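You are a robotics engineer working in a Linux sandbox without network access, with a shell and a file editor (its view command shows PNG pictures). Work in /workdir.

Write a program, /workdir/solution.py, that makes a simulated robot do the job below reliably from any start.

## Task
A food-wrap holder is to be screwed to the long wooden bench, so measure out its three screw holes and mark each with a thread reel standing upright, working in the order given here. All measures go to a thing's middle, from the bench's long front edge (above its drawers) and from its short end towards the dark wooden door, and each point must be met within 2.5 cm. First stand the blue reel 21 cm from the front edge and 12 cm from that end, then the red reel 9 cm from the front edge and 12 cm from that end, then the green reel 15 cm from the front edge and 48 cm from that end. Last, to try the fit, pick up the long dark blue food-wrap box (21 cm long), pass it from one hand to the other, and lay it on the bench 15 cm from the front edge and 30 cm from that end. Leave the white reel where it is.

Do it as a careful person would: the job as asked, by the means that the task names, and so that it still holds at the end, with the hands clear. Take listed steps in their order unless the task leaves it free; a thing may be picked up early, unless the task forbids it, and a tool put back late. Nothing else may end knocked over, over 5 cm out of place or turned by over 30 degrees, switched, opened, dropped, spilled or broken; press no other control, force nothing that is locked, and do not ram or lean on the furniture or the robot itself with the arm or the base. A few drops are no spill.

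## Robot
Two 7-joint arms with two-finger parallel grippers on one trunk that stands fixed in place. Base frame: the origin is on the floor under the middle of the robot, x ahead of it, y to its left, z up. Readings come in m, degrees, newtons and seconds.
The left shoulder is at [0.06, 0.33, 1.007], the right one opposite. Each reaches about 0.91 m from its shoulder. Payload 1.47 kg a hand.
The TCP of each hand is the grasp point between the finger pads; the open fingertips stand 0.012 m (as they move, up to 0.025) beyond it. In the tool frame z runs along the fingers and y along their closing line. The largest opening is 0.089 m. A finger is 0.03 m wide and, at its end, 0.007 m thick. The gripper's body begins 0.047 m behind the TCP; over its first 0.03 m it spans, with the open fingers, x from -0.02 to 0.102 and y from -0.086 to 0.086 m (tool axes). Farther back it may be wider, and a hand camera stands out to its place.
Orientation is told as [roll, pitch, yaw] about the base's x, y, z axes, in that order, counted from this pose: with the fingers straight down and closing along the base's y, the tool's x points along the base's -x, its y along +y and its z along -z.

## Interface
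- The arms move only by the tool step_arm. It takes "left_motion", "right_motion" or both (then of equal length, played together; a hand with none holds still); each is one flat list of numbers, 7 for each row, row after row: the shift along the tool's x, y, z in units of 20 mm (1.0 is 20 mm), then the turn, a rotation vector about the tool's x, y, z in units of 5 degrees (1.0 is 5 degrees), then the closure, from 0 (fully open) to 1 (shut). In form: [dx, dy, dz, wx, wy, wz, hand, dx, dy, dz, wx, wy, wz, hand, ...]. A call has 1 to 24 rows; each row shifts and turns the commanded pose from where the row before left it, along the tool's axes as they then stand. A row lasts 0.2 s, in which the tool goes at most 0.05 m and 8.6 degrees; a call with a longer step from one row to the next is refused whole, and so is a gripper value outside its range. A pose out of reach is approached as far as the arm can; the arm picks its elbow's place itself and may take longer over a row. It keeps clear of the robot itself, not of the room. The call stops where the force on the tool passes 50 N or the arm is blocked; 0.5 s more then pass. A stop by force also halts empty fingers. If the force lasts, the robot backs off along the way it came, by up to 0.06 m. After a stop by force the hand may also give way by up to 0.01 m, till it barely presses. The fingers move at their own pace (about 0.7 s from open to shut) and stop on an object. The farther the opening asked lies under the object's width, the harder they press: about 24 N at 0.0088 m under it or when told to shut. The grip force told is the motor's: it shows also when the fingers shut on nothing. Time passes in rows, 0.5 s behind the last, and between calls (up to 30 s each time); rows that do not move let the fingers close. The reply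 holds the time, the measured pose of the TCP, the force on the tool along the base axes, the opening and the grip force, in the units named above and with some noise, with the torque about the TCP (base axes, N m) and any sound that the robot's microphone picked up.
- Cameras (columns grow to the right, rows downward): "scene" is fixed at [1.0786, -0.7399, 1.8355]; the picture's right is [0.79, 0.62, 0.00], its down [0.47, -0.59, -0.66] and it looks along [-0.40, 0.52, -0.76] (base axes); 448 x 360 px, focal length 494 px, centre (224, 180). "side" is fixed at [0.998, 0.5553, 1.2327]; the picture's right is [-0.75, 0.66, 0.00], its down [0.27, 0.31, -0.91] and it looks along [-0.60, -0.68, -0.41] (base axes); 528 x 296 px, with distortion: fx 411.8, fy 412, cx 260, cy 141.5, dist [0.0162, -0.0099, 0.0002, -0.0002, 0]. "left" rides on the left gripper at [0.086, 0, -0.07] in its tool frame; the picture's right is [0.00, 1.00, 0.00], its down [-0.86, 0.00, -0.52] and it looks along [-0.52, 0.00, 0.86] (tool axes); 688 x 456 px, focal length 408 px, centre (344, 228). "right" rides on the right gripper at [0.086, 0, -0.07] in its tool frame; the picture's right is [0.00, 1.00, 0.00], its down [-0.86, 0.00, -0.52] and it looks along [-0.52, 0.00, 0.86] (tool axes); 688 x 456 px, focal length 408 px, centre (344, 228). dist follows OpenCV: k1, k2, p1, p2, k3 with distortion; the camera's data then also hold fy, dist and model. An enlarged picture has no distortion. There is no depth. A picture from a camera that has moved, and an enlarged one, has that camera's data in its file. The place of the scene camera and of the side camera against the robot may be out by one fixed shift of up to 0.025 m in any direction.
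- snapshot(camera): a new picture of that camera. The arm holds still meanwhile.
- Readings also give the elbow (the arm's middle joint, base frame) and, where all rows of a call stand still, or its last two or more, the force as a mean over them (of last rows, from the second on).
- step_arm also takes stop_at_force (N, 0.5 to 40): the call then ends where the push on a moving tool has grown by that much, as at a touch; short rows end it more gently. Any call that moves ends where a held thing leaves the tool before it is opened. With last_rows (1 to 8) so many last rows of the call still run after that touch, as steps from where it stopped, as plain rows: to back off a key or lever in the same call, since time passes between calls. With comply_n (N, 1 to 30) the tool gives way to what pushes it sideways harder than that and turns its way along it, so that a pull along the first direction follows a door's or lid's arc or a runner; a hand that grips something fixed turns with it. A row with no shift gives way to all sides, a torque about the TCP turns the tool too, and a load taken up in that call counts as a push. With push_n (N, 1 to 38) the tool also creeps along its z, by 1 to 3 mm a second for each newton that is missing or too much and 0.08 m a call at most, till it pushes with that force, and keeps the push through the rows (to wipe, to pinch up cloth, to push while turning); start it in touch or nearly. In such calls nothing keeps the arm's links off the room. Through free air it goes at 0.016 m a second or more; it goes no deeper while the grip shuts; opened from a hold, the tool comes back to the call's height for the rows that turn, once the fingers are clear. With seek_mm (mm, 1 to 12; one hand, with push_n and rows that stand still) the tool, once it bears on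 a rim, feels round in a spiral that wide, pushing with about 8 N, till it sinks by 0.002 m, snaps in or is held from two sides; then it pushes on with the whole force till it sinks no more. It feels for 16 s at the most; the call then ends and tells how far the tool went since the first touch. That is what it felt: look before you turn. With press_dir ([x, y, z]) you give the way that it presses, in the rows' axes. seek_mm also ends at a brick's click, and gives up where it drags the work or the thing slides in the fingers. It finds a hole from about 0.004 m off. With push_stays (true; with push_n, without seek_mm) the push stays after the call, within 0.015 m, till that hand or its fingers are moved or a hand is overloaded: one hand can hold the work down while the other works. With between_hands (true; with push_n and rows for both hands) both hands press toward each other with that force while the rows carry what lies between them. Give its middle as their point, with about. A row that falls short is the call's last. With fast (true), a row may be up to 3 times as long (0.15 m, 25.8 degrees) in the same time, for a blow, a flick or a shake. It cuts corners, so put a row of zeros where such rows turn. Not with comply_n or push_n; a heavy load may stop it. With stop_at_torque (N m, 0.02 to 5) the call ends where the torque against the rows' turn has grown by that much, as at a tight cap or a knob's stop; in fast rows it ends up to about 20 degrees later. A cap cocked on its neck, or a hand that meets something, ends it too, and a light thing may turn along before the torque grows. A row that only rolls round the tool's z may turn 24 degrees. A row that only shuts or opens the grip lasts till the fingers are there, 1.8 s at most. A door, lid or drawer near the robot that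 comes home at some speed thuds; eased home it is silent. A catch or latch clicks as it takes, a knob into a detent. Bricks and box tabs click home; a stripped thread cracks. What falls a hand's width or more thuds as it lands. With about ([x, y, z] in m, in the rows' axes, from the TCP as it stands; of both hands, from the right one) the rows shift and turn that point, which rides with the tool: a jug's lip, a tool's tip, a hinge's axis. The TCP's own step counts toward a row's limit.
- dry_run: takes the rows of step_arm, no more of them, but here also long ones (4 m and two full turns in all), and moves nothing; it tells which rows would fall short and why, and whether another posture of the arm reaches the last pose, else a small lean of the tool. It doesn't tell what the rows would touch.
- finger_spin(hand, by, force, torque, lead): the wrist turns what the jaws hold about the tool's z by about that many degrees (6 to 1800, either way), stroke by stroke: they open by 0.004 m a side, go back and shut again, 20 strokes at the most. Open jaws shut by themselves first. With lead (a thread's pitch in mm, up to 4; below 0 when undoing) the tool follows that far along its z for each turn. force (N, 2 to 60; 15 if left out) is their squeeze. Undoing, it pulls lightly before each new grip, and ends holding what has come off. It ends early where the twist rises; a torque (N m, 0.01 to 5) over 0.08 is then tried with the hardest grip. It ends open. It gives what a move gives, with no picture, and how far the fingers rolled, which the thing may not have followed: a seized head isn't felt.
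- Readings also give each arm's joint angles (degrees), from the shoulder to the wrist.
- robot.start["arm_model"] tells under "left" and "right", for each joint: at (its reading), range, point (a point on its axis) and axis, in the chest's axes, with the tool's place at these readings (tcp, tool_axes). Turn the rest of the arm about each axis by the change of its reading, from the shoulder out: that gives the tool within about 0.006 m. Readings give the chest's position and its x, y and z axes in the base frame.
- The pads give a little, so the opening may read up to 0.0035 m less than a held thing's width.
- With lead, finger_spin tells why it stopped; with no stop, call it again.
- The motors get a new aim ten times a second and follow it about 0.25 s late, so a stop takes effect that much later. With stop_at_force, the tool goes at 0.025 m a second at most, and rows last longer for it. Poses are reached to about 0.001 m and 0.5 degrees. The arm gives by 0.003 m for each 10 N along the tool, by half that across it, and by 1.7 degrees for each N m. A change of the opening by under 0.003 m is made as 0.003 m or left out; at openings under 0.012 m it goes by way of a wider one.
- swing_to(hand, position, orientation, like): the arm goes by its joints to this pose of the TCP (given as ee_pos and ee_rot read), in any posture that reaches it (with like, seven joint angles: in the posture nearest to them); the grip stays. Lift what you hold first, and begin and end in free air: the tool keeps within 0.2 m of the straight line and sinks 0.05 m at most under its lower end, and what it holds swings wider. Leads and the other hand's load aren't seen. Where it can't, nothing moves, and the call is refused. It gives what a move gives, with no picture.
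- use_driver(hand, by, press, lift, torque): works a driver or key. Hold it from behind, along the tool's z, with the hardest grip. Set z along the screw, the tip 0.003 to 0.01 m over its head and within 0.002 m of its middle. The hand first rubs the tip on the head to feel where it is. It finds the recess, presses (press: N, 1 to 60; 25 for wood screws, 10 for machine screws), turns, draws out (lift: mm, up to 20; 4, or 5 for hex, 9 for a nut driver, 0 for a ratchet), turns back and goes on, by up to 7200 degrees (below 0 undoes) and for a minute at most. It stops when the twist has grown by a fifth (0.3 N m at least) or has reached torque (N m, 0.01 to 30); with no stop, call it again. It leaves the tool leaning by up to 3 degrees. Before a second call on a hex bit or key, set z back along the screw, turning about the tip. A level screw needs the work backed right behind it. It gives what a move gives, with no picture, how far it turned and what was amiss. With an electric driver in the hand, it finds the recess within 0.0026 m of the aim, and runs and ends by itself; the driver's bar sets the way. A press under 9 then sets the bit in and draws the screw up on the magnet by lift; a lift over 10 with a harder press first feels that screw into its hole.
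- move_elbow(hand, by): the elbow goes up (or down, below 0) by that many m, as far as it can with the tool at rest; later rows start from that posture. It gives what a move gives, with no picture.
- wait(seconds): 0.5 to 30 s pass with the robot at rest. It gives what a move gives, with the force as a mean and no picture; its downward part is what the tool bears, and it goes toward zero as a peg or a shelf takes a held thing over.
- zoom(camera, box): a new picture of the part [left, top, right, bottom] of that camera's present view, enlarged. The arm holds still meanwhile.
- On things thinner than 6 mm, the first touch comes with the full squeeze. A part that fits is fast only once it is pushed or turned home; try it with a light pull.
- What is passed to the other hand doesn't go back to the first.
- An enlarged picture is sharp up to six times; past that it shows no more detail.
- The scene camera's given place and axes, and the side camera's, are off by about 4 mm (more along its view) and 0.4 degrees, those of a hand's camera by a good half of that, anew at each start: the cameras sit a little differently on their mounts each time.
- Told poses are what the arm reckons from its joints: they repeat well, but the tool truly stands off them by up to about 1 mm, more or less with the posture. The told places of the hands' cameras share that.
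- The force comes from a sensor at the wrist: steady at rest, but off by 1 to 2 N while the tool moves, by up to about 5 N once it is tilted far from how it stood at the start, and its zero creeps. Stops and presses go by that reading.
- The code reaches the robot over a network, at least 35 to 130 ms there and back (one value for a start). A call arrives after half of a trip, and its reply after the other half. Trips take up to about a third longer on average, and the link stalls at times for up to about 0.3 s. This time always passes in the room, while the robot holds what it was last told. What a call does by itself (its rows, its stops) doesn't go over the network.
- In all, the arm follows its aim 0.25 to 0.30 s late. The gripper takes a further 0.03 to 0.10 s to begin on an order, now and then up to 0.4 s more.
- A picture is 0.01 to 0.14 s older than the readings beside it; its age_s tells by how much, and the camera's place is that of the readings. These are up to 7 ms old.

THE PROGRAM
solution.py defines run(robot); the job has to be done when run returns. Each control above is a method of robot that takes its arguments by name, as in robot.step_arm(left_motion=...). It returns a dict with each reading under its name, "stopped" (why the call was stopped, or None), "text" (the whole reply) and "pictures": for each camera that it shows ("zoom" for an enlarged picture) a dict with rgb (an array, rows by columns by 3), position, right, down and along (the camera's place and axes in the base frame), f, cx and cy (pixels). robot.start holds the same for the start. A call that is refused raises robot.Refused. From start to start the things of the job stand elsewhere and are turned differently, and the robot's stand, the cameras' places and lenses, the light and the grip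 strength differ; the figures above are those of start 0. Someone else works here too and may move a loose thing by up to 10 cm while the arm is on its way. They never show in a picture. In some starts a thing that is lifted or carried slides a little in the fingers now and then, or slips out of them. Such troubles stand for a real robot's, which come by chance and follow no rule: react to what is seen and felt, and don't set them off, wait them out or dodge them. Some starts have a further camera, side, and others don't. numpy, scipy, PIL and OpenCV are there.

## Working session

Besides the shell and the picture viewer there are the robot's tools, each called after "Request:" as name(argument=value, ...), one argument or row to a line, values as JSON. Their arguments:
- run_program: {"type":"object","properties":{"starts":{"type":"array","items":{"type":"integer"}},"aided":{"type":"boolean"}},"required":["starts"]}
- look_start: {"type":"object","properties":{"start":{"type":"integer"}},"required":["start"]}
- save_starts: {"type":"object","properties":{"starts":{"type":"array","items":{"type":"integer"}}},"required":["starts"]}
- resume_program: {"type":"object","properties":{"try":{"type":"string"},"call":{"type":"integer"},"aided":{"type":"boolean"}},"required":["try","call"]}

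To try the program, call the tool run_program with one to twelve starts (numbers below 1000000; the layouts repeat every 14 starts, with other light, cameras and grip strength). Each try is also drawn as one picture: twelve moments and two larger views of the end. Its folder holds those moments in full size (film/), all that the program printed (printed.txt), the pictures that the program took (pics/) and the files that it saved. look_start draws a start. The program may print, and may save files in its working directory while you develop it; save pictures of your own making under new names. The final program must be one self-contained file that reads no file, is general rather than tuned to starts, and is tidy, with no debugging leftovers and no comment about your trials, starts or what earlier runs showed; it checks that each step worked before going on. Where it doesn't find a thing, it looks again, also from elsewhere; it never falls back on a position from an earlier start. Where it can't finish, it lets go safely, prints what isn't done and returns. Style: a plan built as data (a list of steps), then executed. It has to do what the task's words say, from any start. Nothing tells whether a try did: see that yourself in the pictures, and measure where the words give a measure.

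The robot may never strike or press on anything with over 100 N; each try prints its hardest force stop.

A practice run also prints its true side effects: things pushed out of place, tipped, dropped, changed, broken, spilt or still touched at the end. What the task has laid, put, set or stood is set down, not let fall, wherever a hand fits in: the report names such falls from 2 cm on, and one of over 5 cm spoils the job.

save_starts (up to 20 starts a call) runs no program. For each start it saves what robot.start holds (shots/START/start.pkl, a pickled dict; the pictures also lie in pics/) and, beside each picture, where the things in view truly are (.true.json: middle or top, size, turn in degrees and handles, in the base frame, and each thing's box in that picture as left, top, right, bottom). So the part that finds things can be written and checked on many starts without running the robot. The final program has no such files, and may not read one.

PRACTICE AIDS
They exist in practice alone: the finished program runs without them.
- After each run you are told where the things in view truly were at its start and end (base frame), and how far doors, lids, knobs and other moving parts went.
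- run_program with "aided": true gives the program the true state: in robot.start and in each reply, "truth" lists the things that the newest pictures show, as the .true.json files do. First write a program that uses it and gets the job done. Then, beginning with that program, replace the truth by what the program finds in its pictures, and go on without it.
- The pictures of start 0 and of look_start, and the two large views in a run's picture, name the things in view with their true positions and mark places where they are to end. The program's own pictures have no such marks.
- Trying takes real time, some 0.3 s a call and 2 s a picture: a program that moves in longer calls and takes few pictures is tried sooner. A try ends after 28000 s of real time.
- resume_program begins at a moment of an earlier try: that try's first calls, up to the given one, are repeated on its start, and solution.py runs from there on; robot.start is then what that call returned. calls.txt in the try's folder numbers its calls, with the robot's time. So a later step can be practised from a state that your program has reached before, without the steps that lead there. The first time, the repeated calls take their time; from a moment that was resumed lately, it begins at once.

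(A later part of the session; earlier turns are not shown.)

View /workdir/dev/a.png

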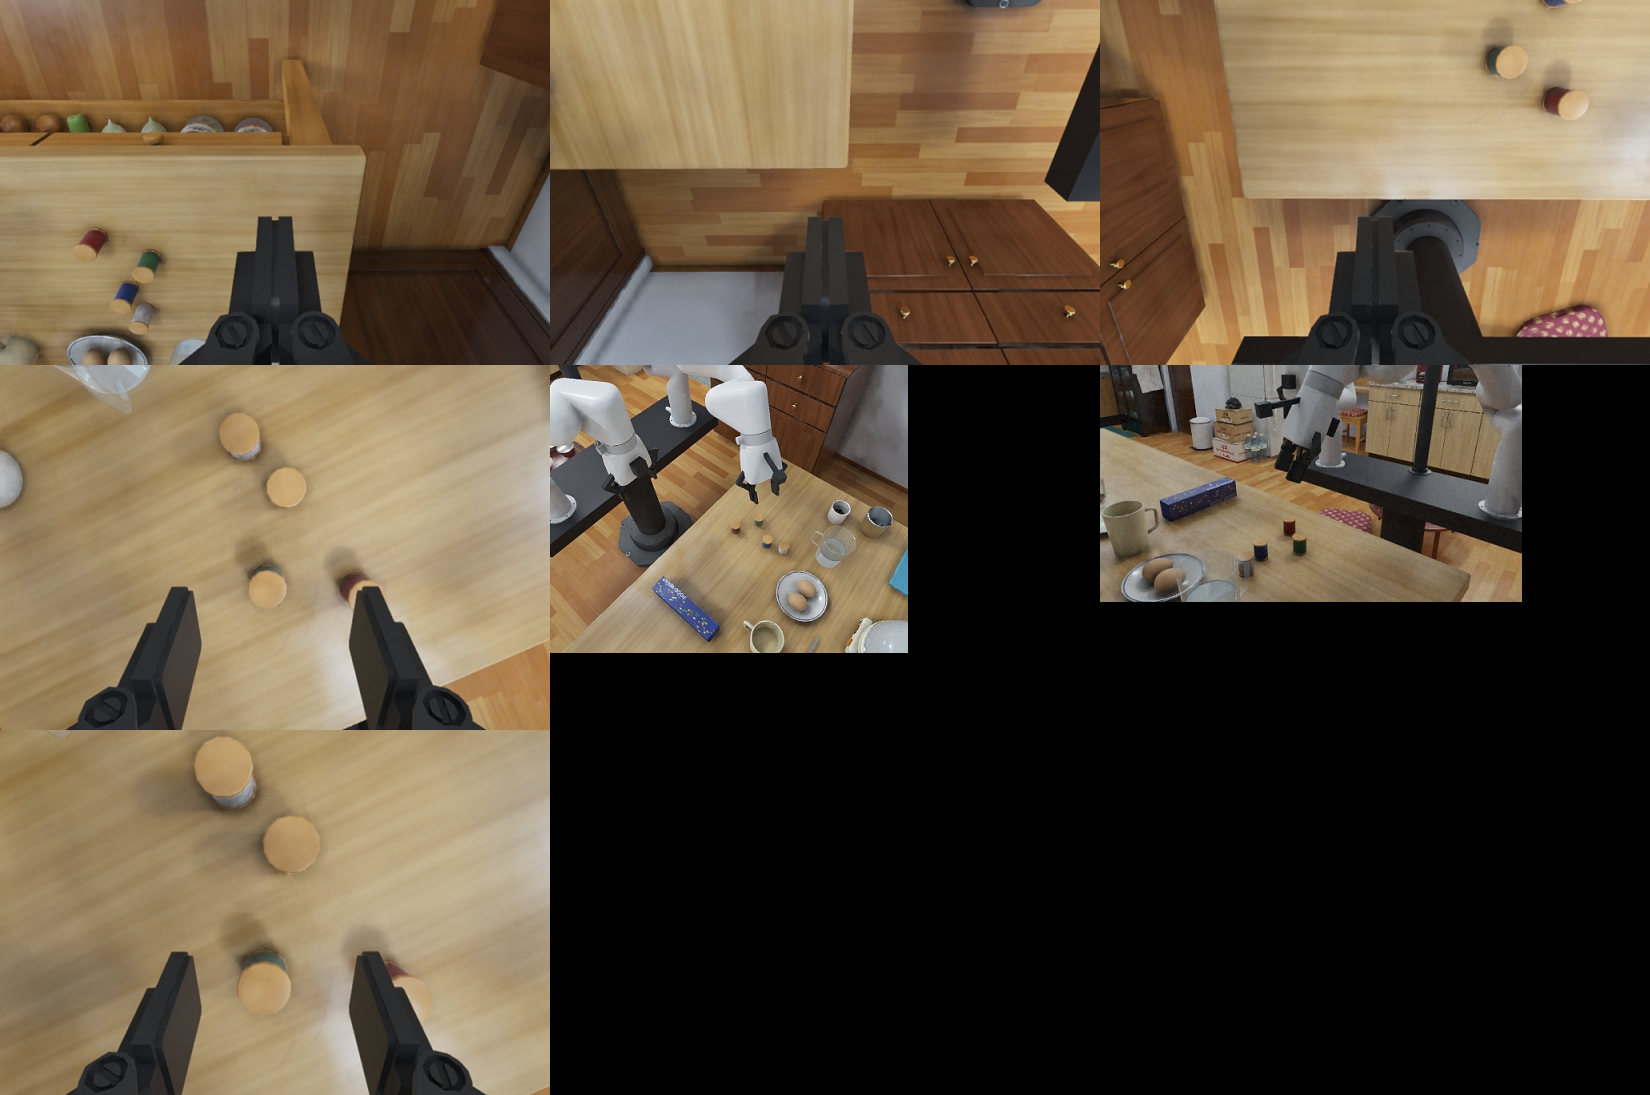

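```bash
cd /workdir; cat > solution.py <<'E'
import numpy as np, math, pickle
from scipy.spatial.transform import Rotation as Rot
R0=np.diag([-1.,1,-1])
SIDE={'left':1,'right':-1}
def ori(yaw,lean):
    return Rot.from_euler('ZY',[yaw,lean],degrees=True).as_matrix()@R0
class Bot:
    def __init__(s,robot):
        s.r=robot;s.s=robot.start;s.yaw={'left':0.,'right':0.};s.open={'left':.089,'right':.089};s.log=[];s.truth={}
        s.note(s.s)
    def note(s,r):
        for t in r.get('truth',[]):
            if 'centre' in t:
                o=s.truth.get(t['name'])
                if o and ('reel' in t['name'] or 'box' in t['name']) and np.linalg.norm(np.subtract(o['centre'],t['centre']))>.004: print('     truth',t['name'],o['centre'],'->',t['centre'],t['yaw'],t['tilt'])
            s.truth[t['name']]=t
    def frame(s,h):
        return np.array(s.s[h+'_ee_pos']),Rot.from_euler('xyz',s.s[h+'_ee_rot'],degrees=True).as_matrix()@R0
    def pose(s,h):
        r,p,y=s.s[h+'_ee_rot']
        return np.r_[s.s[h+'_ee_pos'],s.yaw[h]+(y-s.yaw[h]+180)%360-180,p]
    def rows(s,h,way,step,turn,g):
        p,R=s.frame(h);a=s.pose(h);out=[]
        for b in way:
            b=np.array(b,float)
            n=max(1,math.ceil(np.linalg.norm(b[:3]-a[:3])/step),math.ceil(np.linalg.norm(b[3:]-a[3:])/turn))
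            for k in range(1,n+1):
                q=a+(b-a)*k/n;Rn=ori(*q[3:])
                out.append(([*(R.T@(q[:3]-p)/.02),*(Rot.from_matrix(R.T@Rn).as_rotvec(degrees=True)/5),g],q))
                p,R=q[:3],Rn
            a=b
        return out
    def move(s,h,*way,opening=None,step=.04,turn=7.5,**k):
        if opening is not None:s.open[h]=opening
        rows=s.rows(h,way,step,turn,1-s.open[h]/.089)
        for i in range(0,len(rows),24):
            part=rows[i:i+24]
            s.s=s.r.step_arm(**{h+'_motion':[float(x) for r,q in part for x in r]},**k)
            s.yaw[h]=part[-1][1][3]
            if s.s['stopped']:break
        err=s.pose(h)-np.array(way[-1])
        print(s.s['clock'],h,np.round(s.pose(h),3).tolist(),'op',s.s[h+'_opening'],'F',s.s[h+'_contact_force'],'ERR %s'%np.round(err,3) if np.abs(err[:3]).max()>.004 or np.abs(err[3:]).max()>2 else '',s.s['stopped'] or '',[ (k,v) for k,v in s.s.items() if 'sound' in k or 'heard' in k] or '')
        return not s.s['stopped']
    def grip(s,h,o):
        s.open[h]=o
        s.s=s.r.step_arm(**{h+'_motion':[0,0,0,0,0,0,1-o/.089]})
        print(s.s['clock'],h,'grip',s.s[h+'_opening'],s.s[h+'_finger_force'],s.s[h+'_contact_force'],s.s[h+'_wrist_torque'],s.s['stopped'] or '')
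    def snap(s,h,tag):
        r=s.r.snapshot(camera=h);s.note(r)
        s.log.append(dict(tag=tag,cam=h,pic=r['pictures'][h],truth=r.get('truth'),state={k:v for k,v in s.s.items() if k not in('pictures','truth','arm_model')}))
        return r
    def at(s,n): return np.array(s.truth[n]['centre'])
def run(robot):
    b=Bot(robot)
    try: job(b)
    finally: pickle.dump(b.log,open('log.pkl','wb'))
def job(b):
    Z=.8
    b.move('left',[.58,.25,1.1,90,10],opening=0);b.snap('left','corner')
    b.move('left',[.58,.15,1.1,150,10]);b.snap('left','corner')
    b.move('left',[.66,.30,1.1,150,10]);b.snap('left','corner')
    x0=b.truth['front edge strip']['top'][0]-.127;y0=b.truth['front edge strip']['top'][1]+.95
    post={'left':[x0-.05,y0-.17,1.09,0,-12],'right':[x0-.05,y0-.60,1.09,0,-12]}
    def survey():
        for h in post: b.move(h,post[h],opening=0)
        for h in post: b.snap(h,'survey')
    survey()
    def az(h,p): return math.degrees(math.atan2(p[1]-.33*SIDE[h],p[0]-.06))+180*SIDE[h]
    for name,u,v in(('blue',.21,.12),('red',.09,.12),('green',.15,.48)):
      name+=' thread reel';h='left';goal=np.array([x0+u,y0-v])
      for attempt in range(3):
        c=b.at(name)
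        if np.linalg.norm(c[:2]-goal)<.012 or 10<b.truth[name]['tilt']<170:break
        d=max(np.hypot(c[0]-.06,c[1]-.33),np.hypot(goal[0]-.06,goal[1]-.33))
        lean=float(np.clip((d-.64)/.0042,0,45));yaw=az(h,c)
        zt=Z+.006+.023*math.cos(math.radians(lean))+.015*math.sin(math.radians(lean))
        def tcp(xy,yaw,dz=0):
            tz=ori(yaw,lean)[:,2]
            return np.r_[np.r_[xy[:2],Z+.022]-tz*(zt-Z-.022)/-tz[2]+[0,0,dz],yaw,lean]
        b.move(h,tcp(c,yaw,.16),tcp(c,yaw,.06),opening=.056);b.snap(h,'pregrasp')
        if np.linalg.norm(b.at(name)-c)>.004: 
            b.move(h,tcp(c,yaw,.16));survey();continue
        b.move(h,tcp(c,yaw),step=.02,stop_at_force=5)
        b.grip(h,0)
        gy=az(h,goal)
        ok=b.move(h,tcp(c,yaw,.055),step=.015);b.snap(h,'lifted')
        ok=ok and b.move(h,tcp(goal,gy,.055),tcp(goal,gy,.012),step=.025);b.snap(h,'carried')
        if ok:
            b.move(h,tcp(goal,gy,-.008),step=.005,stop_at_force=3)
        b.grip(h,.056);b.snap(h,'released')
        b.move(h,b.pose(h)+[0,0,.07,0,0],step=.02);b.snap(h,'left it')
        b.move(h,b.pose(h)+[0,0,.1,0,0])
        survey()
    name='food wrap box';L=40;off=.06
    for attempt in range(3):
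        c=b.at(name);yw=(b.truth[name]['yaw']+90)%180-90
        g=np.r_[c[:2]-off*np.array([math.cos(math.radians(yw)),math.sin(math.radians(yw))]),Z+.036,yw-180,L]
        up=np.array([0,0,1.,0,0])
        b.move('right',g+.17*up,g+.07*up,opening=.075);b.snap('right','box pregrasp')
        if np.linalg.norm(b.at(name)-c)<.004: break
        b.move('right',g+.17*up);survey()
    b.move('right',g,step=.02,stop_at_force=5);b.grip('right',0)
    b.move('right',g+.06*up,step=.015);b.snap('right','box lifted');b.s=b.r.wait(seconds=.5);print(b.s['right_mean force'],b.s['right_wrist_torque'])
    mid=np.array([x0+.12,y0-.30])
    b.move('right',[mid[0],mid[1]-off,Z+.096,-90,L],step=.025,turn=5);b.snap('right','box carried');b.snap('left','box carried')
    t=np.array([mid[0],mid[1]+off,Z+.096,90,L]);back=np.r_[-ori(90,L)[:,2],0,0]
    b.move('left',t+.16*back,t+.08*back,opening=.08);b.snap('left','box pretake')
    b.move('left',t,step=.02,stop_at_force=5);b.grip('left',0);b.snap('scene','both')
    b.grip('right',.08)
    b.move('right',b.pose('right')+np.r_[-.12*ori(-90,L)[:,2],0,0],step=.025);b.snap('left','box taken');b.snap('right','box taken')
    t=np.array([x0+.15,y0-.30+off,Z+.036,90,L])
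    b.move('left',t+.06*up,t+.015*up,step=.02);b.snap('left','box carried');b.move('left',t-.008*up,step=.005,stop_at_force=4)
    b.grip('left',.075);b.move('left',b.pose('left')+.15*up,step=.025)
    survey()
E
```

```text
(no output)
```

Request:
run_program(
  starts=[4],
  aided=true,
)

```text
start 4: the program ran to its end; ended at 139 s after 95 calls; force stops 0; side effects: none; picture: runs/004_start4/film.png
truly, at the start (base frame, m): blue thread reel middle [0.757, 0.014, 0.82], turned -61.0 degrees; front edge strip top [0.647, -0.58, 0.8], turned -90.0 degrees; red thread reel middle [0.647, -0.008, 0.82], turned 79.0 degrees; green thread reel middle [0.689, 0.063, 0.82], turned 140.0 degrees; food wrap box middle [0.701, -0.297, 0.825], turned 180.0 degrees
truly, at the end (base frame, m): blue thread reel middle [0.73, 0.249, 0.82], turned -43.0 degrees; front edge strip top [0.647, -0.58, 0.8], turned -90.0 degrees; red thread reel middle [0.611, 0.249, 0.82], turned 104.0 degrees; green thread reel middle [0.671, -0.109, 0.82], turned 121.0 degrees; food wrap box middle [0.67, 0.071, 0.825], turned -90.0 degrees
truly, parts that move: spoon drawer slides from 0 (shut) to 320 (open) mm: 0 at the start, 0 to 0 on the way, 0 at the end; egg steamer start key slides from 0 (shut) to 3 (open) mm: -0 at the start, -0 to -0 on the way, -0 at the end; chopstick drawer slides from 0 (shut) to 320 (open) mm: 0 at the start, 0 to 0 on the way, 0 at the end
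 0.833, 144.2, 26.5] op 0.0295 F [1.3, -0.3, 0.6] ERR [ 0.     0.     0.008  0.003 -0.198] stopped in row 4 (left hand): the force on the tool changed by as much as was asked; the commanded pose now lies on the row's line, as far along as the tool got 
85.2 left grip 0.0556 0.1 [1.1, -0.3, 0.0] [0.06, 0.15, -0.03] 
     truth green thread reel [0.67, -0.11, 0.832] -> [0.671, -0.109, 0.82] 121.0 0
86.7 left [0.665, -0.107, 0.904, 143.8, 26.4] op 0.0556 F [1.0, -0.3, -0.4]   
88.0 left [0.665, -0.105, 0.97, 144.0, 26.6] op 0.0556 F [0.9, -0.3, -0.1] ERR [ 0.     0.002 -0.033  0.2    0.2  ]  
92.7 left [0.469, 0.2, 1.09, 0.2, -12.3] op 0.0 F [0.4, -0.1, -0.1]   
93.5 right [0.47, -0.23, 1.09, -0.1, -11.9] op 0.0 F [-0.2, -0.1, 0.0]   
100.6 right [0.641, -0.299, 0.906, -179.9, 40.2] op 0.0752 F [0.2, -0.2, -0.3]   
104.1 right [0.64, -0.296, 0.836, -179.8, 40.2] op 0.0752 F [0.1, -0.3, 0.2]   
105.8 right grip 0.0439 27.9 [0.4, 0.1, 0.0] [0.01, 0.05, -0.01] 
107.5 right [0.641, -0.298, 0.895, -179.8, 39.8] op 0.0439 F [-0.4, -0.1, -1.2]   
     truth food wrap box [0.701, -0.297, 0.825] -> [0.701, -0.297, 0.884] 180.0 0
[0.05, -0.17, -1.5] [0.04, 0.09, -0.01]
113.0 right [0.639, 0.01, 0.896, -89.9, 40.2] op 0.0439 F [0.4, -0.1, -1.2]   
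     truth food wrap box [0.701, -0.297, 0.884] -> [0.639, 0.072, 0.881] -90.0 4
117.1 left [0.64, 0.18, 0.957, 90.0, 40.3] op 0.0799 F [2.3, -0.3, -1.2]   
121.0 left [0.64, 0.13, 0.896, 89.6, 40.0] op 0.0799 F [2.3, -0.5, -1.3]   
122.7 left grip 0.0419 26.5 [2.0, -0.4, -1.3] [-0.05, 0.25, -0.2] 
124.0 right grip 0.0796 0.0 [-0.1, 0.1, 0.2] [-0.02, 0.02, -0.01] 
125.7 right [0.64, -0.067, 0.988, -89.6, 40.1] op 0.0796 F [0.1, 0.2, -0.1]   
127.5 left [0.67, 0.13, 0.851, 90.0, 40.0] op 0.0425 F [2.0, -0.5, -1.4]   
     truth food wrap box [0.639, 0.072, 0.879] -> [0.67, 0.071, 0.836] -90.0 4
128.8 left [0.67, 0.129, 0.847, 90.0, 39.7] op 0.0425 F [2.1, -0.3, -1.3] ERR [ 0.    -0.001  0.019  0.    -0.3  ] stopped in row 3 (left hand): the force on the tool changed by as much as was asked; the commanded pose now lies on the row's line, as far along as the tool got 
130.0 left grip 0.0743 0.0 [2.1, -0.4, -1.4] [-0.1, 0.24, -0.21] 
132.0 left [0.671, 0.129, 0.997, 90.1, 40.3] op 0.0743 F [2.5, -0.3, -1.8]   
135.4 left [0.469, 0.2, 1.09, 0.0, -12.2] op 0.0 F [0.6, 0.4, -0.1]   
138.8 right [0.47, -0.231, 1.09, 0.2, -11.9] op 0.0 F [-0.2, -0.3, 0.3]   
     truth food wrap box [0.67, 0.071, 0.836] -> [0.67, 0.071, 0.825] -90.0 0
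```

```bash
cd /workdir; ls . runs runs/004_start4; cut -c1-200 runs/004_start4/printed.txt | head -40
```

```text
.:
dev
pics
runs
shots
solution.py
start0

runs:
002_start4
003_start4
004_start4

runs/004_start4:
calls.txt
film
film.png
log.pkl
pics
printed.txt
solution.py
3.2 left [0.58, 0.25, 1.1, 89.9, 9.9] op 0.0 F [0.4, 0.1, -0.5]   
5.9 left [0.58, 0.15, 1.1, 150.2, 10.1] op 0.0 F [0.4, -0.1, 0.0]   
7.6 left [0.661, 0.301, 1.099, 150.1, 10.1] op 0.0 F [0.9, 0.8, 0.1]   
12.5 left [0.469, 0.199, 1.09, -0.2, -12.3] op 0.0 F [-0.4, 0.2, -0.1]   
13.7 right [0.47, -0.23, 1.09, -0.1, -12.0] op 0.0 F [0.0, 0.1, -0.2]   
20.2 left [0.75, 0.016, 0.892, 155.7, 29.6] op 0.056 F [0.5, -0.2, -0.3]   
23.2 left [0.751, 0.017, 0.834, 155.7, 29.6] op 0.056 F [0.4, 0.1, 0.0]   
25.0 left grip 0.0317 27.8 [0.6, -0.2, 0.0] [0.05, 0.07, -0.02] 
26.4 left [0.751, 0.017, 0.889, 155.4, 29.8] op 0.0317 F [0.7, 0.3, -0.3]   
     truth blue thread reel [0.757, 0.014, 0.82] -> [0.757, 0.014, 0.875] -61.0 0
29.5 left [0.724, 0.251, 0.844, 173.2, 29.8] op 0.0317 F [0.3, 0.1, 0.3]   
     truth blue thread reel [0.757, 0.014, 0.875] -> [0.73, 0.25, 0.83] -43.0 1
31.0 left [0.724, 0.25, 0.834, 173.2, 30.1] op 0.0317 F [0.5, -0.2, 0.2] ERR [ 0.    -0.001  0.008  0.009  0.27 ] stopped in row 4 (left hand): the force on the tool changed by as much as was asked; t
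32.0 left grip 0.056 0.0 [0.4, -0.1, 0.2] [0.02, 0.07, -0.01] 
     truth blue thread reel [0.73, 0.25, 0.83] -> [0.73, 0.249, 0.82] -43.0 0
33.5 left [0.724, 0.25, 0.904, 173.1, 30.1] op 0.056 F [0.3, 0.0, 0.1]   
34.8 left [0.724, 0.25, 1.003, 173.1, 29.6] op 0.056 F [0.5, 0.0, 0.3]   
40.2 left [0.469, 0.2, 1.09, -0.1, -12.3] op 0.0 F [0.1, 0.0, 0.2]   
41.0 right [0.47, -0.23, 1.09, -0.1, -11.9] op 0.0 F [-0.1, 0.0, 0.2]   
46.5 left [0.646, -0.006, 0.891, 150.2, 8.8] op 0.056 F [0.9, -0.3, -0.1]   
49.6 left [0.645, -0.008, 0.83, 150.2, 8.7] op 0.056 F [0.5, -0.2, -0.2]   
51.4 left grip 0.0295 28.0 [0.5, -0.2, -0.2] [0.03, 0.06, 0.0] 
52.8 left [0.646, -0.007, 0.886, 149.7, 9.1] op 0.0295 F [0.5, -0.1, -0.3]   
     truth red thread reel [0.647, -0.008, 0.82] -> [0.647, -0.008, 0.877] 82.0 0
56.1 left [0.608, 0.251, 0.843, 171.8, 8.9] op 0.0295 F [0.6, 0.1, 0.3]   
     truth red thread reel [0.647, -0.008, 0.877] -> [0.609, 0.25, 0.832] 104.0 0
57.6 left [0.609, 0.25, 0.83, 171.8, 8.9] op 0.0295 F [0.4, -0.3, 0.1] ERR [ 0.001 -0.001  0.007  0.076  0.005] stopped in row 4 (left hand): the force on the tool changed by as much as was asked; the
58.8 left grip 0.0563 0.1 [0.4, -0.2, 0.0] [0.03, 0.05, 0.0] 
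     truth red thread reel [0.609, 0.25, 0.832] -> [0.611, 0.249, 0.82] 104.0 0
60.3 left [0.608, 0.25, 0.9, 171.8, 8.9] op 0.0563 F [0.3, -0.3, -0.2]   
61.6 left [0.608, 0.249, 1.001, 171.8, 9.0] op 0.0563 F [0.6, -0.5, -0.2]   
67.0 left [0.471, 0.2, 1.089, 0.0, -11.9] op 0.0 F [0.3, -0.1, 0.4]   
67.8 right [0.47, -0.23, 1.09, -0.1, -11.9] op 0.0 F [0.1, -0.2, 0.0]   
74.5 left [0.683, 0.066, 0.893, 157.1, 26.7] op 0.056 F [0.7, 0.0, 0.1]   
77.5 left [0.684, 0.066, 0.833, 156.7, 26.6] op 0.056 F [0.6, -0.4, 0.0]   
78.7 left grip 0.0295 28.1 [0.6, -0.3, 0.1] [0.05, 0.08, -0.01] 
80.2 left [0.684, 0.065, 0.889, 157.1, 26.8] op 0.0295 F [0.7, -0.1, -0.2]   
     truth green thread reel [0.689, 0.063, 0.82] -> [0.689, 0.063, 0.876] 134.0 1
82.6 left [0.665, -0.107, 0.845, 144.5, 26.9] op 0.0295 F [0.8, -0.3, -0.4]   
     truth green thread reel [0.689, 0.063, 0.876] -> [0.67, -0.11, 0.832] 121.0 1
```

View /workdir/runs/004_start4/film.png

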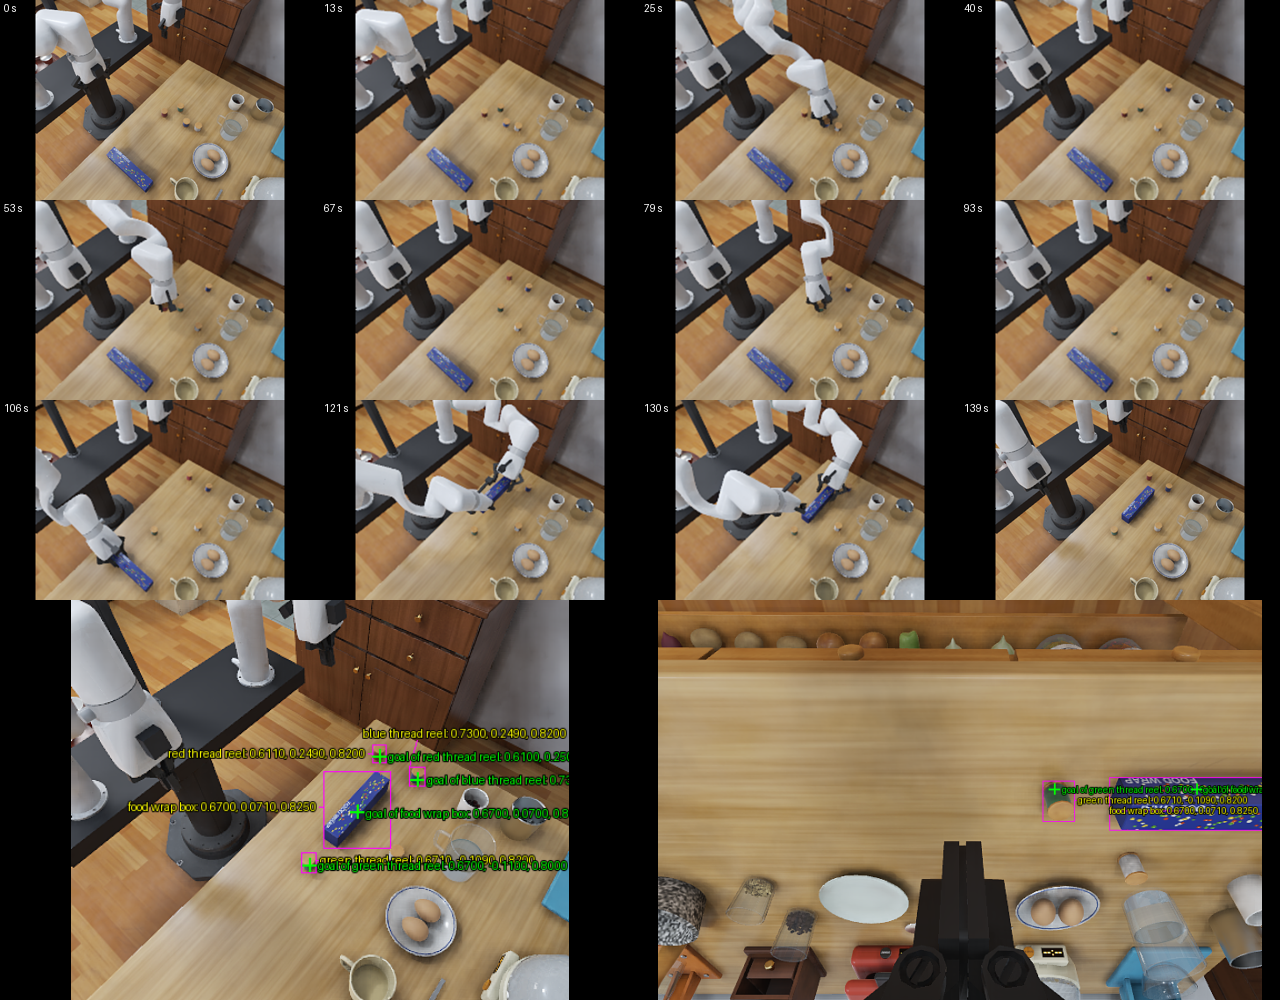

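```bash
cd /workdir; python3 - <<'E'
s=open('solution.py').read()
s=s.replace("R0=np.diag","_f=open('dbg.txt','w')\n_p=print\ndef print(*a): _p(*a,file=_f,flush=True)\nR0=np.diag",1)
open('solution.py','w').write(s)
E
cp solution.py dev/aided1.py
```

```text
(no output)
```

Request:
run_program(
  starts=[0,1,2,3,5,6,7,8,9,10,11,13],
  aided=true,
)

```text
start 0: the program ran to its end; ended at 136 s after 93 calls; force stops 0; side effects: reel tipped; picture: runs/005_start0/film.png
truly, at the start (base frame, m): blue thread reel middle [0.696, 0.006, 0.82], turned 62.0 degrees; front edge strip top [0.597, -0.58, 0.8], turned -90.0 degrees; red thread reel middle [0.602, -0.027, 0.82], turned 172.0 degrees; green thread reel middle [0.644, 0.091, 0.82], turned -150.0 degrees; food wrap box middle [0.631, -0.448, 0.825], turned 180.0 degrees
truly, at the end (base frame, m): blue thread reel middle [0.682, 0.25, 0.82], turned 82.0 degrees; front edge strip top [0.597, -0.58, 0.8], turned -90.0 degrees; red thread reel middle [0.56, 0.25, 0.82], turned -167.0 degrees; green thread reel middle [0.603, -0.043, 0.815], turned 161.0 degrees; food wrap box middle [0.62, 0.07, 0.841], turned -90.0 degrees
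truly, parts that move: spoon drawer slides from 0 (shut) to 320 (open) mm: 0 at the start, 0 to 0 on the way, 0 at the end; egg steamer start key slides from 0 (shut) to 3 (open) mm: -0 at the start, -0 to -0 on the way, -0 at the end; chopstick drawer slides from 0 (shut) to 320 (open) mm: 0 at the start, 0 to 0 on the way, 0 at the end; coffee mix drawer slides from 0 (shut) to 320 (open) mm: 0 at the start, 0 to 0 on the way, 0 at the end

start 1: the program ran to its end; ended at 147 s after 94 calls; force stops 0; side effects: none; picture: runs/005_start1/film.png
truly, at the start (base frame, m): blue thread reel middle [0.655, 0.023, 0.82], turned 71.0 degrees; front edge strip top [0.597, -0.53, 0.8], turned -90.0 degrees; red thread reel middle [0.555, 0.036, 0.82], turned 2.0 degrees; green thread reel middle [0.624, 0.099, 0.82], turned 62.0 degrees; food wrap box middle [0.572, -0.303, 0.825], turned -180.0 degrees; white thread reel middle [0.76, 0.08, 0.82], turned -180.0 degrees
truly, at the end (base frame, m): blue thread reel middle [0.681, 0.3, 0.82], turned 96.0 degrees; front edge strip top [0.597, -0.53, 0.8], turned -90.0 degrees; red thread reel middle [0.56, 0.3, 0.82], turned 28.0 degrees; green thread reel middle [0.619, -0.06, 0.82], turned 49.0 degrees; food wrap box middle [0.62, 0.124, 0.825], turned -90.0 degrees
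truly, parts that move: spoon drawer slides from 0 (shut) to 320 (open) mm: 0 at the start, 0 to 0 on the way, 0 at the end; egg steamer start key slides from 0 (shut) to 3 (open) mm: -0 at the start, -0 to -0 on the way, -0 at the end; chopstick drawer slides from 0 (shut) to 320 (open) mm: 0 at the start, 0 to 0 on the way, 0 at the end

start 2: the program ran to its end; ended at 161 s after 103 calls; force stops 0; side effects: wrap box broken; picture: runs/005_start2/film.png
truly, at the start (base frame, m): blue thread reel middle [0.654, 0.063, 0.82], turned 71.0 degrees; front edge strip top [0.597, -0.53, 0.8], turned -90.0 degrees; red thread reel middle [0.583, 0.044, 0.82], turned -111.0 degrees; green thread reel middle [0.627, 0.118, 0.82], turned -4.0 degrees; food wrap box middle [0.598, -0.218, 0.825], turned 180.0 degrees
truly, at the end (base frame, m): blue thread reel middle [0.68, 0.3, 0.82], turned 93.0 degrees; front edge strip top [0.597, -0.53, 0.8], turned -90.0 degrees; red thread reel middle [0.562, 0.3, 0.82], turned -86.0 degrees; green thread reel middle [0.62, -0.059, 0.82], turned -18.0 degrees; food wrap box middle [0.621, 0.12, 0.825], turned -90.0 degrees
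truly, parts that move: spoon drawer slides from 0 (shut) to 320 (open) mm: 0 at the start, 0 to 0 on the way, 0 at the end; egg steamer start key slides from 0 (shut) to 3 (open) mm: -0 at the start, -0 to -0 on the way, -0 at the end; chopstick drawer slides from 0 (shut) to 320 (open) mm: 0 at the start, 0 to 0 on the way, 0 at the end

start 3: the program ran to its end; ended at 155 s after 109 calls; force stops 0; side effects: reel tipped; wrap box broken; picture: runs/005_start3/film.png
truly, at the start (base frame, m): blue thread reel middle [0.688, -0.014, 0.82], turned 146.0 degrees; front edge strip top [0.597, -0.58, 0.8], turned -90.0 degrees; red thread reel middle [0.582, -0.013, 0.82], turned -128.0 degrees; green thread reel middle [0.615, 0.062, 0.82], turned -60.0 degrees; food wrap box middle [0.546, -0.336, 0.825], turned 180.0 degrees
truly, at the end (base frame, m): blue thread reel middle [0.673, 0.174, 0.815], turned 174.0 degrees; front edge strip top [0.597, -0.58, 0.8], turned -90.0 degrees; red thread reel middle [0.56, 0.249, 0.82], turned -104.0 degrees; green thread reel middle [0.619, -0.111, 0.82], turned -57.0 degrees; food wrap box middle [0.619, 0.072, 0.825], turned -90.0 degrees
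truly, parts that move: spoon drawer slides from 0 (shut) to 320 (open) mm: 0 at the start, 0 to 0 on the way, 0 at the end; egg steamer start key slides from 0 (shut) to 3 (open) mm: -0 at the start, -0 to -0 on the way, -0 at the end; chopstick drawer slides from 0 (shut) to 320 (open) mm: 0 at the start, 0 to 0 on the way, 0 at the end

start 5: the program ran to its end; ended at 137 s after 94 calls; force stops 0; side effects: none; picture: runs/005_start5/film.png
truly, at the start (base frame, m): blue thread reel middle [0.649, 0.046, 0.82], turned 25.0 degrees; front edge strip top [0.597, -0.53, 0.8], turned -90.0 degrees; red thread reel middle [0.565, 0.043, 0.82], turned -141.0 degrees; green thread reel middle [0.611, 0.111, 0.82], turned 95.0 degrees; food wrap box middle [0.652, -0.182, 0.825], turned 180.0 degrees; white thread reel middle [0.76, 0.08, 0.82], turned 180.0 degrees; red bean cup middle [0.83, 0.3, 0.83], turned 180.0 degrees
truly, at the end (base frame, m): blue thread reel middle [0.678, 0.301, 0.82], turned 49.0 degrees; front edge strip top [0.597, -0.53, 0.8], turned -90.0 degrees; red thread reel middle [0.561, 0.3, 0.82], turned -116.0 degrees; green thread reel middle [0.621, -0.059, 0.82], turned 81.0 degrees; food wrap box middle [0.62, 0.12, 0.825], turned -90.0 degrees
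truly, parts that move: spoon drawer slides from 0 (shut) to 320 (open) mm: 0 at the start, 0 to 0 on the way, 0 at the end; egg steamer start key slides from 0 (shut) to 3 (open) mm: -0 at the start, -0 to -0 on the way, -0 at the end; chopstick drawer slides from 0 (shut) to 320 (open) mm: 0 at the start, 0 to 0 on the way, 0 at the end

start 6: the program ran to its end; ended at 136 s after 94 calls; force stops 0; side effects: none; picture: runs/005_start6/film.png
truly, at the start (base frame, m): blue thread reel middle [0.702, -0.013, 0.82], turned -67.0 degrees; front edge strip top [0.597, -0.58, 0.8], turned -90.0 degrees; red thread reel middle [0.607, -0.011, 0.82], turned -121.0 degrees; green thread reel middle [0.651, 0.072, 0.82], turned -109.0 degrees; food wrap box middle [0.677, -0.199, 0.825], turned 180.0 degrees; white thread reel middle [0.76, 0.03, 0.82], turned 180.0 degrees
truly, at the end (base frame, m): blue thread reel middle [0.682, 0.249, 0.82], turned -45.0 degrees; front edge strip top [0.597, -0.58, 0.8], turned -90.0 degrees; red thread reel middle [0.56, 0.25, 0.82], turned -98.0 degrees; green thread reel middle [0.62, -0.11, 0.82], turned -124.0 degrees; food wrap box middle [0.62, 0.068, 0.825], turned -91.0 degrees
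truly, parts that move: spoon drawer slides from 0 (shut) to 320 (open) mm: 0 at the start, 0 to 0 on the way, 0 at the end; egg steamer start key slides from 0 (shut) to 3 (open) mm: -0 at the start, -0 to -0 on the way, -0 at the end; chopstick drawer slides from 0 (shut) to 320 (open) mm: 0 at the start, 0 to 0 on the way, 0 at the end

start 7: the program ran to its end; ended at 132 s after 93 calls; force stops 0; side effects: reel tipped; picture: runs/005_start7/film.png
truly, at the start (base frame, m): blue thread reel middle [0.666, -0.012, 0.82], turned 110.0 degrees; front edge strip top [0.597, -0.58, 0.8], turned -90.0 degrees; red thread reel middle [0.606, -0.008, 0.82], turned 52.0 degrees; green thread reel middle [0.647, 0.06, 0.82], turned 154.0 degrees; food wrap box middle [0.682, -0.197, 0.825], turned 180.0 degrees; white thread reel middle [0.76, 0.03, 0.82], turned 180.0 degrees
truly, at the end (base frame, m): blue thread reel middle [0.68, 0.25, 0.82], turned 132.0 degrees; front edge strip top [0.597, -0.58, 0.8], turned -90.0 degrees; red thread reel middle [0.589, 0.133, 0.815], turned -23.0 degrees; green thread reel middle [0.62, -0.11, 0.82], turned 140.0 degrees; food wrap box middle [0.664, 0.076, 0.822], turned -86.0 degrees
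truly, parts that move: spoon drawer slides from 0 (shut) to 320 (open) mm: 0 at the start, 0 to 0 on the way, 0 at the end; egg steamer start key slides from 0 (shut) to 3 (open) mm: -0 at the start, -0 to -0 on the way, -0 at the end; chopstick drawer slides from 0 (shut) to 320 (open) mm: 0 at the start, 0 to 0 on the way, 0 at the end

start 8: the program ran to its end; ended at 144 s after 94 calls; force stops 0; side effects: wrap box broken; picture: runs/005_start8/film.png
truly, at the start (base frame, m): blue thread reel middle [0.664, 0.01, 0.82], turned 140.0 degrees; front edge strip top [0.597, -0.58, 0.8], turned -90.0 degrees; red thread reel middle [0.556, -0.02, 0.82], turned -129.0 degrees; green thread reel middle [0.596, 0.092, 0.82], turned 57.0 degrees; food wrap box middle [0.596, -0.375, 0.825], turned 180.0 degrees; white thread reel middle [0.76, 0.03, 0.82], turned 180.0 degrees
truly, at the end (base frame, m): blue thread reel middle [0.681, 0.25, 0.82], turned 159.0 degrees; front edge strip top [0.597, -0.58, 0.8], turned -90.0 degrees; red thread reel middle [0.561, 0.25, 0.82], turned -103.0 degrees; green thread reel middle [0.619, -0.109, 0.82], turned 42.0 degrees; food wrap box middle [0.621, 0.07, 0.825], turned -90.0 degrees
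truly, parts that move: spoon drawer slides from 0 (shut) to 320 (open) mm: 0 at the start, 0 to 0 on the way, 0 at the end; egg steamer start key slides from 0 (shut) to 3 (open) mm: -0 at the start, -0 to -0 on the way, -0 at the end; chopstick drawer slides from 0 (shut) to 320 (open) mm: 0 at the start, 0 to 0 on the way, 0 at the end

start 9: the program ran to its end; ended at 136 s after 94 calls; force stops 0; side effects: wrap box broken; picture: runs/005_start9/film.png
truly, at the start (base frame, m): blue thread reel middle [0.651, -0.032, 0.82], turned -68.0 degrees; front edge strip top [0.597, -0.58, 0.8], turned -90.0 degrees; red thread reel middle [0.551, 0.006, 0.82], turned 140.0 degrees; green thread reel middle [0.592, 0.097, 0.82], turned 94.0 degrees; food wrap box middle [0.559, -0.327, 0.825], turned -180.0 degrees
truly, at the end (base frame, m): blue thread reel middle [0.68, 0.25, 0.82], turned -44.0 degrees; front edge strip top [0.597, -0.58, 0.8], turned -90.0 degrees; red thread reel middle [0.56, 0.249, 0.82], turned 164.0 degrees; green thread reel middle [0.621, -0.111, 0.82], turned 76.0 degrees; food wrap box middle [0.621, 0.072, 0.825], turned -90.0 degrees
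truly, parts that move: spoon drawer slides from 0 (shut) to 320 (open) mm: 0 at the start, 0 to 0 on the way, 0 at the end; egg steamer start key slides from 0 (shut) to 3 (open) mm: -0 at the start, -0 to -0 on the way, -0 at the end; chopstick drawer slides from 0 (shut) to 320 (open) mm: 0 at the start, 0 to 0 on the way, 0 at the end

start 10: the program ran to its end; ended at 163 s after 112 calls; force stops 0; side effects: none; picture: runs/005_start10/film.png
truly, at the start (base frame, m): blue thread reel middle [0.708, 0.007, 0.82], turned 1.0 degrees; front edge strip top [0.647, -0.58, 0.8], turned -90.0 degrees; red thread reel middle [0.62, -0.01, 0.82], turned 180.0 degrees; green thread reel middle [0.642, 0.058, 0.82], turned 91.0 degrees; food wrap box middle [0.733, -0.265, 0.825], turned 180.0 degrees
truly, at the end (base frame, m): blue thread reel middle [0.729, 0.25, 0.82], turned 16.0 degrees; front edge strip top [0.647, -0.58, 0.8], turned -90.0 degrees; red thread reel middle [0.611, 0.25, 0.82], turned -165.0 degrees; green thread reel middle [0.671, -0.111, 0.82], turned 77.0 degrees; food wrap box middle [0.669, 0.07, 0.825], turned -90.0 degrees
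truly, parts that move: spoon drawer slides from 0 (shut) to 320 (open) mm: 0 at the start, 0 to 0 on the way, 0 at the end; egg steamer start key slides from 0 (shut) to 3 (open) mm: -0 at the start, -0 to -0 on the way, -0 at the end; chopstick drawer slides from 0 (shut) to 320 (open) mm: 0 at the start, 0 to 0 on the way, 0 at the end

start 11: the program ran to its end; ended at 139 s after 94 calls; force stops 0; side effects: wrap box broken; picture: runs/005_start11/film.png
truly, at the start (base frame, m): blue thread reel middle [0.689, 0.0, 0.82], turned 85.0 degrees; front edge strip top [0.597, -0.58, 0.8], turned -90.0 degrees; red thread reel middle [0.597, 0.007, 0.82], turned -172.0 degrees; green thread reel middle [0.618, 0.076, 0.82], turned -89.0 degrees; food wrap box middle [0.648, -0.168, 0.825], turned 180.0 degrees
truly, at the end (base frame, m): blue thread reel middle [0.68, 0.249, 0.82], turned 105.0 degrees; front edge strip top [0.597, -0.58, 0.8], turned -90.0 degrees; red thread reel middle [0.56, 0.249, 0.82], turned -150.0 degrees; green thread reel middle [0.621, -0.111, 0.82], turned -106.0 degrees; food wrap box middle [0.62, 0.071, 0.825], turned -90.0 degrees
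truly, parts that move: spoon drawer slides from 0 (shut) to 320 (open) mm: 0 at the start, 0 to 0 on the way, 0 at the end; egg steamer start key slides from 0 (shut) to 3 (open) mm: -0 at the start, -0 to -0 on the way, -0 at the end; chopstick drawer slides from 0 (shut) to 320 (open) mm: 0 at the start, 0 to 0 on the way, 0 at the end

start 13: the program ran to its end; ended at 143 s after 94 calls; force stops 0; side effects: none; picture: runs/005_start13/film.png
truly, at the start (base frame, m): blue thread reel middle [0.675, 0.006, 0.82], turned -176.0 degrees; front edge strip top [0.597, -0.53, 0.8], turned -90.0 degrees; red thread reel middle [0.587, 0.034, 0.82], turned 18.0 degrees; green thread reel middle [0.644, 0.12, 0.82], turned 8.0 degrees; food wrap box middle [0.556, -0.309, 0.825], turned -180.0 degrees
truly, at the end (base frame, m): blue thread reel middle [0.681, 0.3, 0.82], turned -152.0 degrees; front edge strip top [0.597, -0.53, 0.8], turned -90.0 degrees; red thread reel middle [0.559, 0.3, 0.82], turned 45.0 degrees; green thread reel middle [0.621, -0.06, 0.82], turned -13.0 degrees; food wrap box middle [0.62, 0.119, 0.825], turned -90.0 degrees
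truly, parts that move: spoon drawer slides from 0 (shut) to 320 (open) mm: 0 at the start, 0 to 0 on the way, 0 at the end; egg steamer start key slides from 0 (shut) to 3 (open) mm: -0 at the start, -0 to -0 on the way, -0 at the end; chopstick drawer slides from 0 (shut) to 320 (open) mm: 0 at the start, 0 to 0 on the way, 0 at the end
```

```bash
cd /workdir; for s in 0 1 2 3 5 6 7 8 9 10 11 13; do echo "== $s"; grep -h "grip" runs/005_start$s/dbg.txt | tail -4 | cut -d' ' -f2,4,5 | tr '\n' ';'; echo; grep -v "changed by as much" runs/005_start$s/dbg.txt | grep -B1 -A2 -i "stop\|sound\|heard" | cut -c1-330; done
```

```text
== 0
right 0.0437 23.1;left 0.0413 20.6;right 0.0796 0.0;left 0.0748 0.0;
     truth green thread reel [0.644, 0.091, 0.82] -> [0.644, 0.09, 0.875] -150.0 0
80.6 left [0.629, -0.008, 0.886, 149.5, 17.4] op 0.0 F [0.8, 0.5, -0.7] ERR [0.011 0.1   0.042 7.657 0.214] stopped in row 5 (left hand): the held thing left the tool; the commanded pose is now the measured one 
     truth green thread reel [0.644, 0.09, 0.875] -> [0.603, -0.043, 0.815] 161.0 90
81.9 left grip 0.0556 0.0 [0.3, 0.1, -0.6] [-0.03, 0.02, -0.03] 
== 1
right 0.0439 27.3;left 0.0424 26.7;right 0.08 0.1;left 0.0751 0.1;
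== 2
right 0.0429 21.0;left 0.04 19.3;right 0.0796 0.0;left 0.0744 0.0;
== 3
right 0.0432 26.2;left 0.0397 24.4;right 0.0803 0.2;left 0.0752 0.0;
     truth blue thread reel [0.688, -0.014, 0.82] -> [0.688, -0.014, 0.875] 145.0 1
28.1 left [0.677, 0.251, 0.856, 172.6, 18.1] op 0.0 F [0.6, 1.2, 0.7] ERR [ 0.     0.001  0.011 -0.048 -0.006] stopped in row 13 (left hand): the held thing left the tool; the commanded pose is now the measured one 
     truth blue thread reel [0.688, -0.014, 0.875] -> [0.674, 0.174, 0.815] 174.0 90
29.3 left grip 0.056 0.1 [0.6, 0.8, 0.8] [-0.12, 0.11, -0.04] 
--
     truth green thread reel [0.615, 0.062, 0.82] -> [0.614, 0.062, 0.876] -60.0 0
77.2 left [0.617, -0.103, 0.888, 141.9, 17.3] op 0.0 F [0.9, 1.0, 0.7] ERR [-0.     0.005  0.043  0.057  0.114] stopped in row 7 (left hand): the held thing left the tool; the commanded pose is now the measured one 
     truth green thread reel [0.614, 0.062, 0.876] -> [0.618, -0.053, 0.82] -52.0 0
78.4 left grip 0.0557 0.3 [0.7, 0.7, 0.6] [-0.09, 0.13, -0.06] 
== 5
right 0.0441 27.8;left 0.0432 26.0;right 0.0804 0.1;left 0.0753 0.1;
== 6
right 0.0441 27.3;left 0.0435 26.9;right 0.08 0.0;left 0.0751 0.1;
== 7
right 0.044 27.5;left 0.0429 27.0;right 0.0803 0.0;left 0.0749 0.5;
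     truth red thread reel [0.606, -0.008, 0.82] -> [0.607, -0.008, 0.874] 52.0 0
52.7 left [0.576, 0.164, 0.884, 163.2, 0.6] op 0.0 F [0.5, 0.2, -0.3] ERR [ 0.016 -0.086  0.043 -7.71   0.087] stopped in row 8 (left hand): the held thing left the tool; the commanded pose is now the measured one 
     truth red thread reel [0.607, -0.008, 0.874] -> [0.595, 0.131, 0.815] -29.0 90
53.9 left grip 0.056 0.1 [0.3, 0.1, 0.1] [-0.01, 0.03, 0.01] 
== 8
right 0.0433 25.9;left 0.0399 23.9;right 0.0794 0.0;left 0.0749 0.0;
== 9
right 0.0415 24.0;left 0.0372 22.8;right 0.0799 0.0;left 0.0749 0.0;
== 10
right 0.0436 26.9;left 0.0409 25.3;right 0.0805 0.1;left 0.0743 0.0;
     truth red thread reel [0.62, -0.01, 0.82] -> [0.62, -0.01, 0.876] 180.0 1
53.5 left [0.608, 0.221, 0.884, 169.4, 3.8] op 0.0 F [-0.3, -0.3, -0.6] ERR [-1.000e-03 -2.900e-02  4.200e-02 -2.324e+00  1.970e-01] stopped in row 10 (left hand): the held thing left the tool; the commanded pose is now the measured one 
     truth red thread reel [0.62, -0.01, 0.876] -> [0.611, 0.169, 0.82] -173.0 0
54.8 left grip 0.056 0.1 [0.2, -0.3, 0.1] [0.03, 0.04, -0.02] 
== 11
right 0.0424 25.4;left 0.0392 23.5;right 0.0799 0.1;left 0.0748 0.1;
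== 13
right 0.0439 20.6;left 0.0424 20.0;right 0.08 0.1;left 0.0751 0.1;
```

```bash
cd /workdir; for s in 0 1 2 3 5 6 7 8 9 10 11 13; do echo "== $s"; grep -h "truth" runs/005_start$s/dbg.txt | python3 -c "
import sys,re,numpy as np
for l in sys.stdin:
    m=re.match(r'\s*truth (.*) (\[.*\]) -> (\[.*\]) (\S+) (\S+)',l)
    a,b=eval(m[2]),eval(m[3])
    if (a[2]<.826 and b[2]<.826) or ('box' in m[1] and int(m[5])>4) or ('reel' in m[1] and int(m[5])>2): print('  ',m[1],a,b,m[4],m[5])
"; grep ERR runs/005_start$s/dbg.txt | grep -v stopped | cut -c1-150; done
```

```text
== 0
   green thread reel [0.644, 0.09, 0.875] [0.603, -0.043, 0.815] 161.0 90
   food wrap box [0.59, 0.068, 0.885] [0.62, 0.068, 0.847] -90.0 5
   food wrap box [0.62, 0.068, 0.847] [0.62, 0.07, 0.841] -90.0 9
== 1
92.5 left [0.619, -0.059, 0.963, 145.1, 10.0] op 0.0564 F [-0.4, -0.1, 0.4] ERR [ 0.     0.001 -0.04  -0.1   -0.1  ]  
== 2
   food wrap box [0.598, -0.218, 0.825] [0.604, -0.274, 0.825] -180.0 0
   food wrap box [0.604, -0.274, 0.825] [0.608, -0.315, 0.825] 178.0 0
91.1 left [0.618, -0.059, 0.973, 144.9, 10.3] op 0.0563 F [-0.5, 0.0, 0.2] ERR [ 0.    -0.    -0.029  0.     0.1  ]  
== 3
   blue thread reel [0.688, -0.014, 0.875] [0.674, 0.174, 0.815] 174.0 90
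== 5
== 6
85.6 left [0.619, -0.107, 0.902, 142.4, 17.2] op 0.0557 F [0.1, -0.2, -0.1] ERR [ 0.   0.  -0.1  0.   0. ]  
== 7
   red thread reel [0.607, -0.008, 0.874] [0.595, 0.131, 0.815] -29.0 90
   red thread reel [0.596, 0.131, 0.815] [0.589, 0.133, 0.815] -23.0 90
   food wrap box [0.623, 0.069, 0.853] [0.664, 0.076, 0.822] -86.0 90
121.3 left [0.623, 0.128, 0.863, 89.9, 40.4] op 0.0432 F [-0.6, -0.8, 16.7] ERR [ 0.003 -0.002  0.012 -0.1    0.4  ]  
== 8
== 9
   food wrap box [0.59, 0.071, 0.879] [0.621, 0.071, 0.836] -90.0 5
== 10
== 11
== 13
92.3 left [0.619, -0.057, 0.969, 145.2, 10.0] op 0.0556 F [0.6, 0.9, 0.3] ERR [ 0.     0.002 -0.031  0.     0.1  ]  
```

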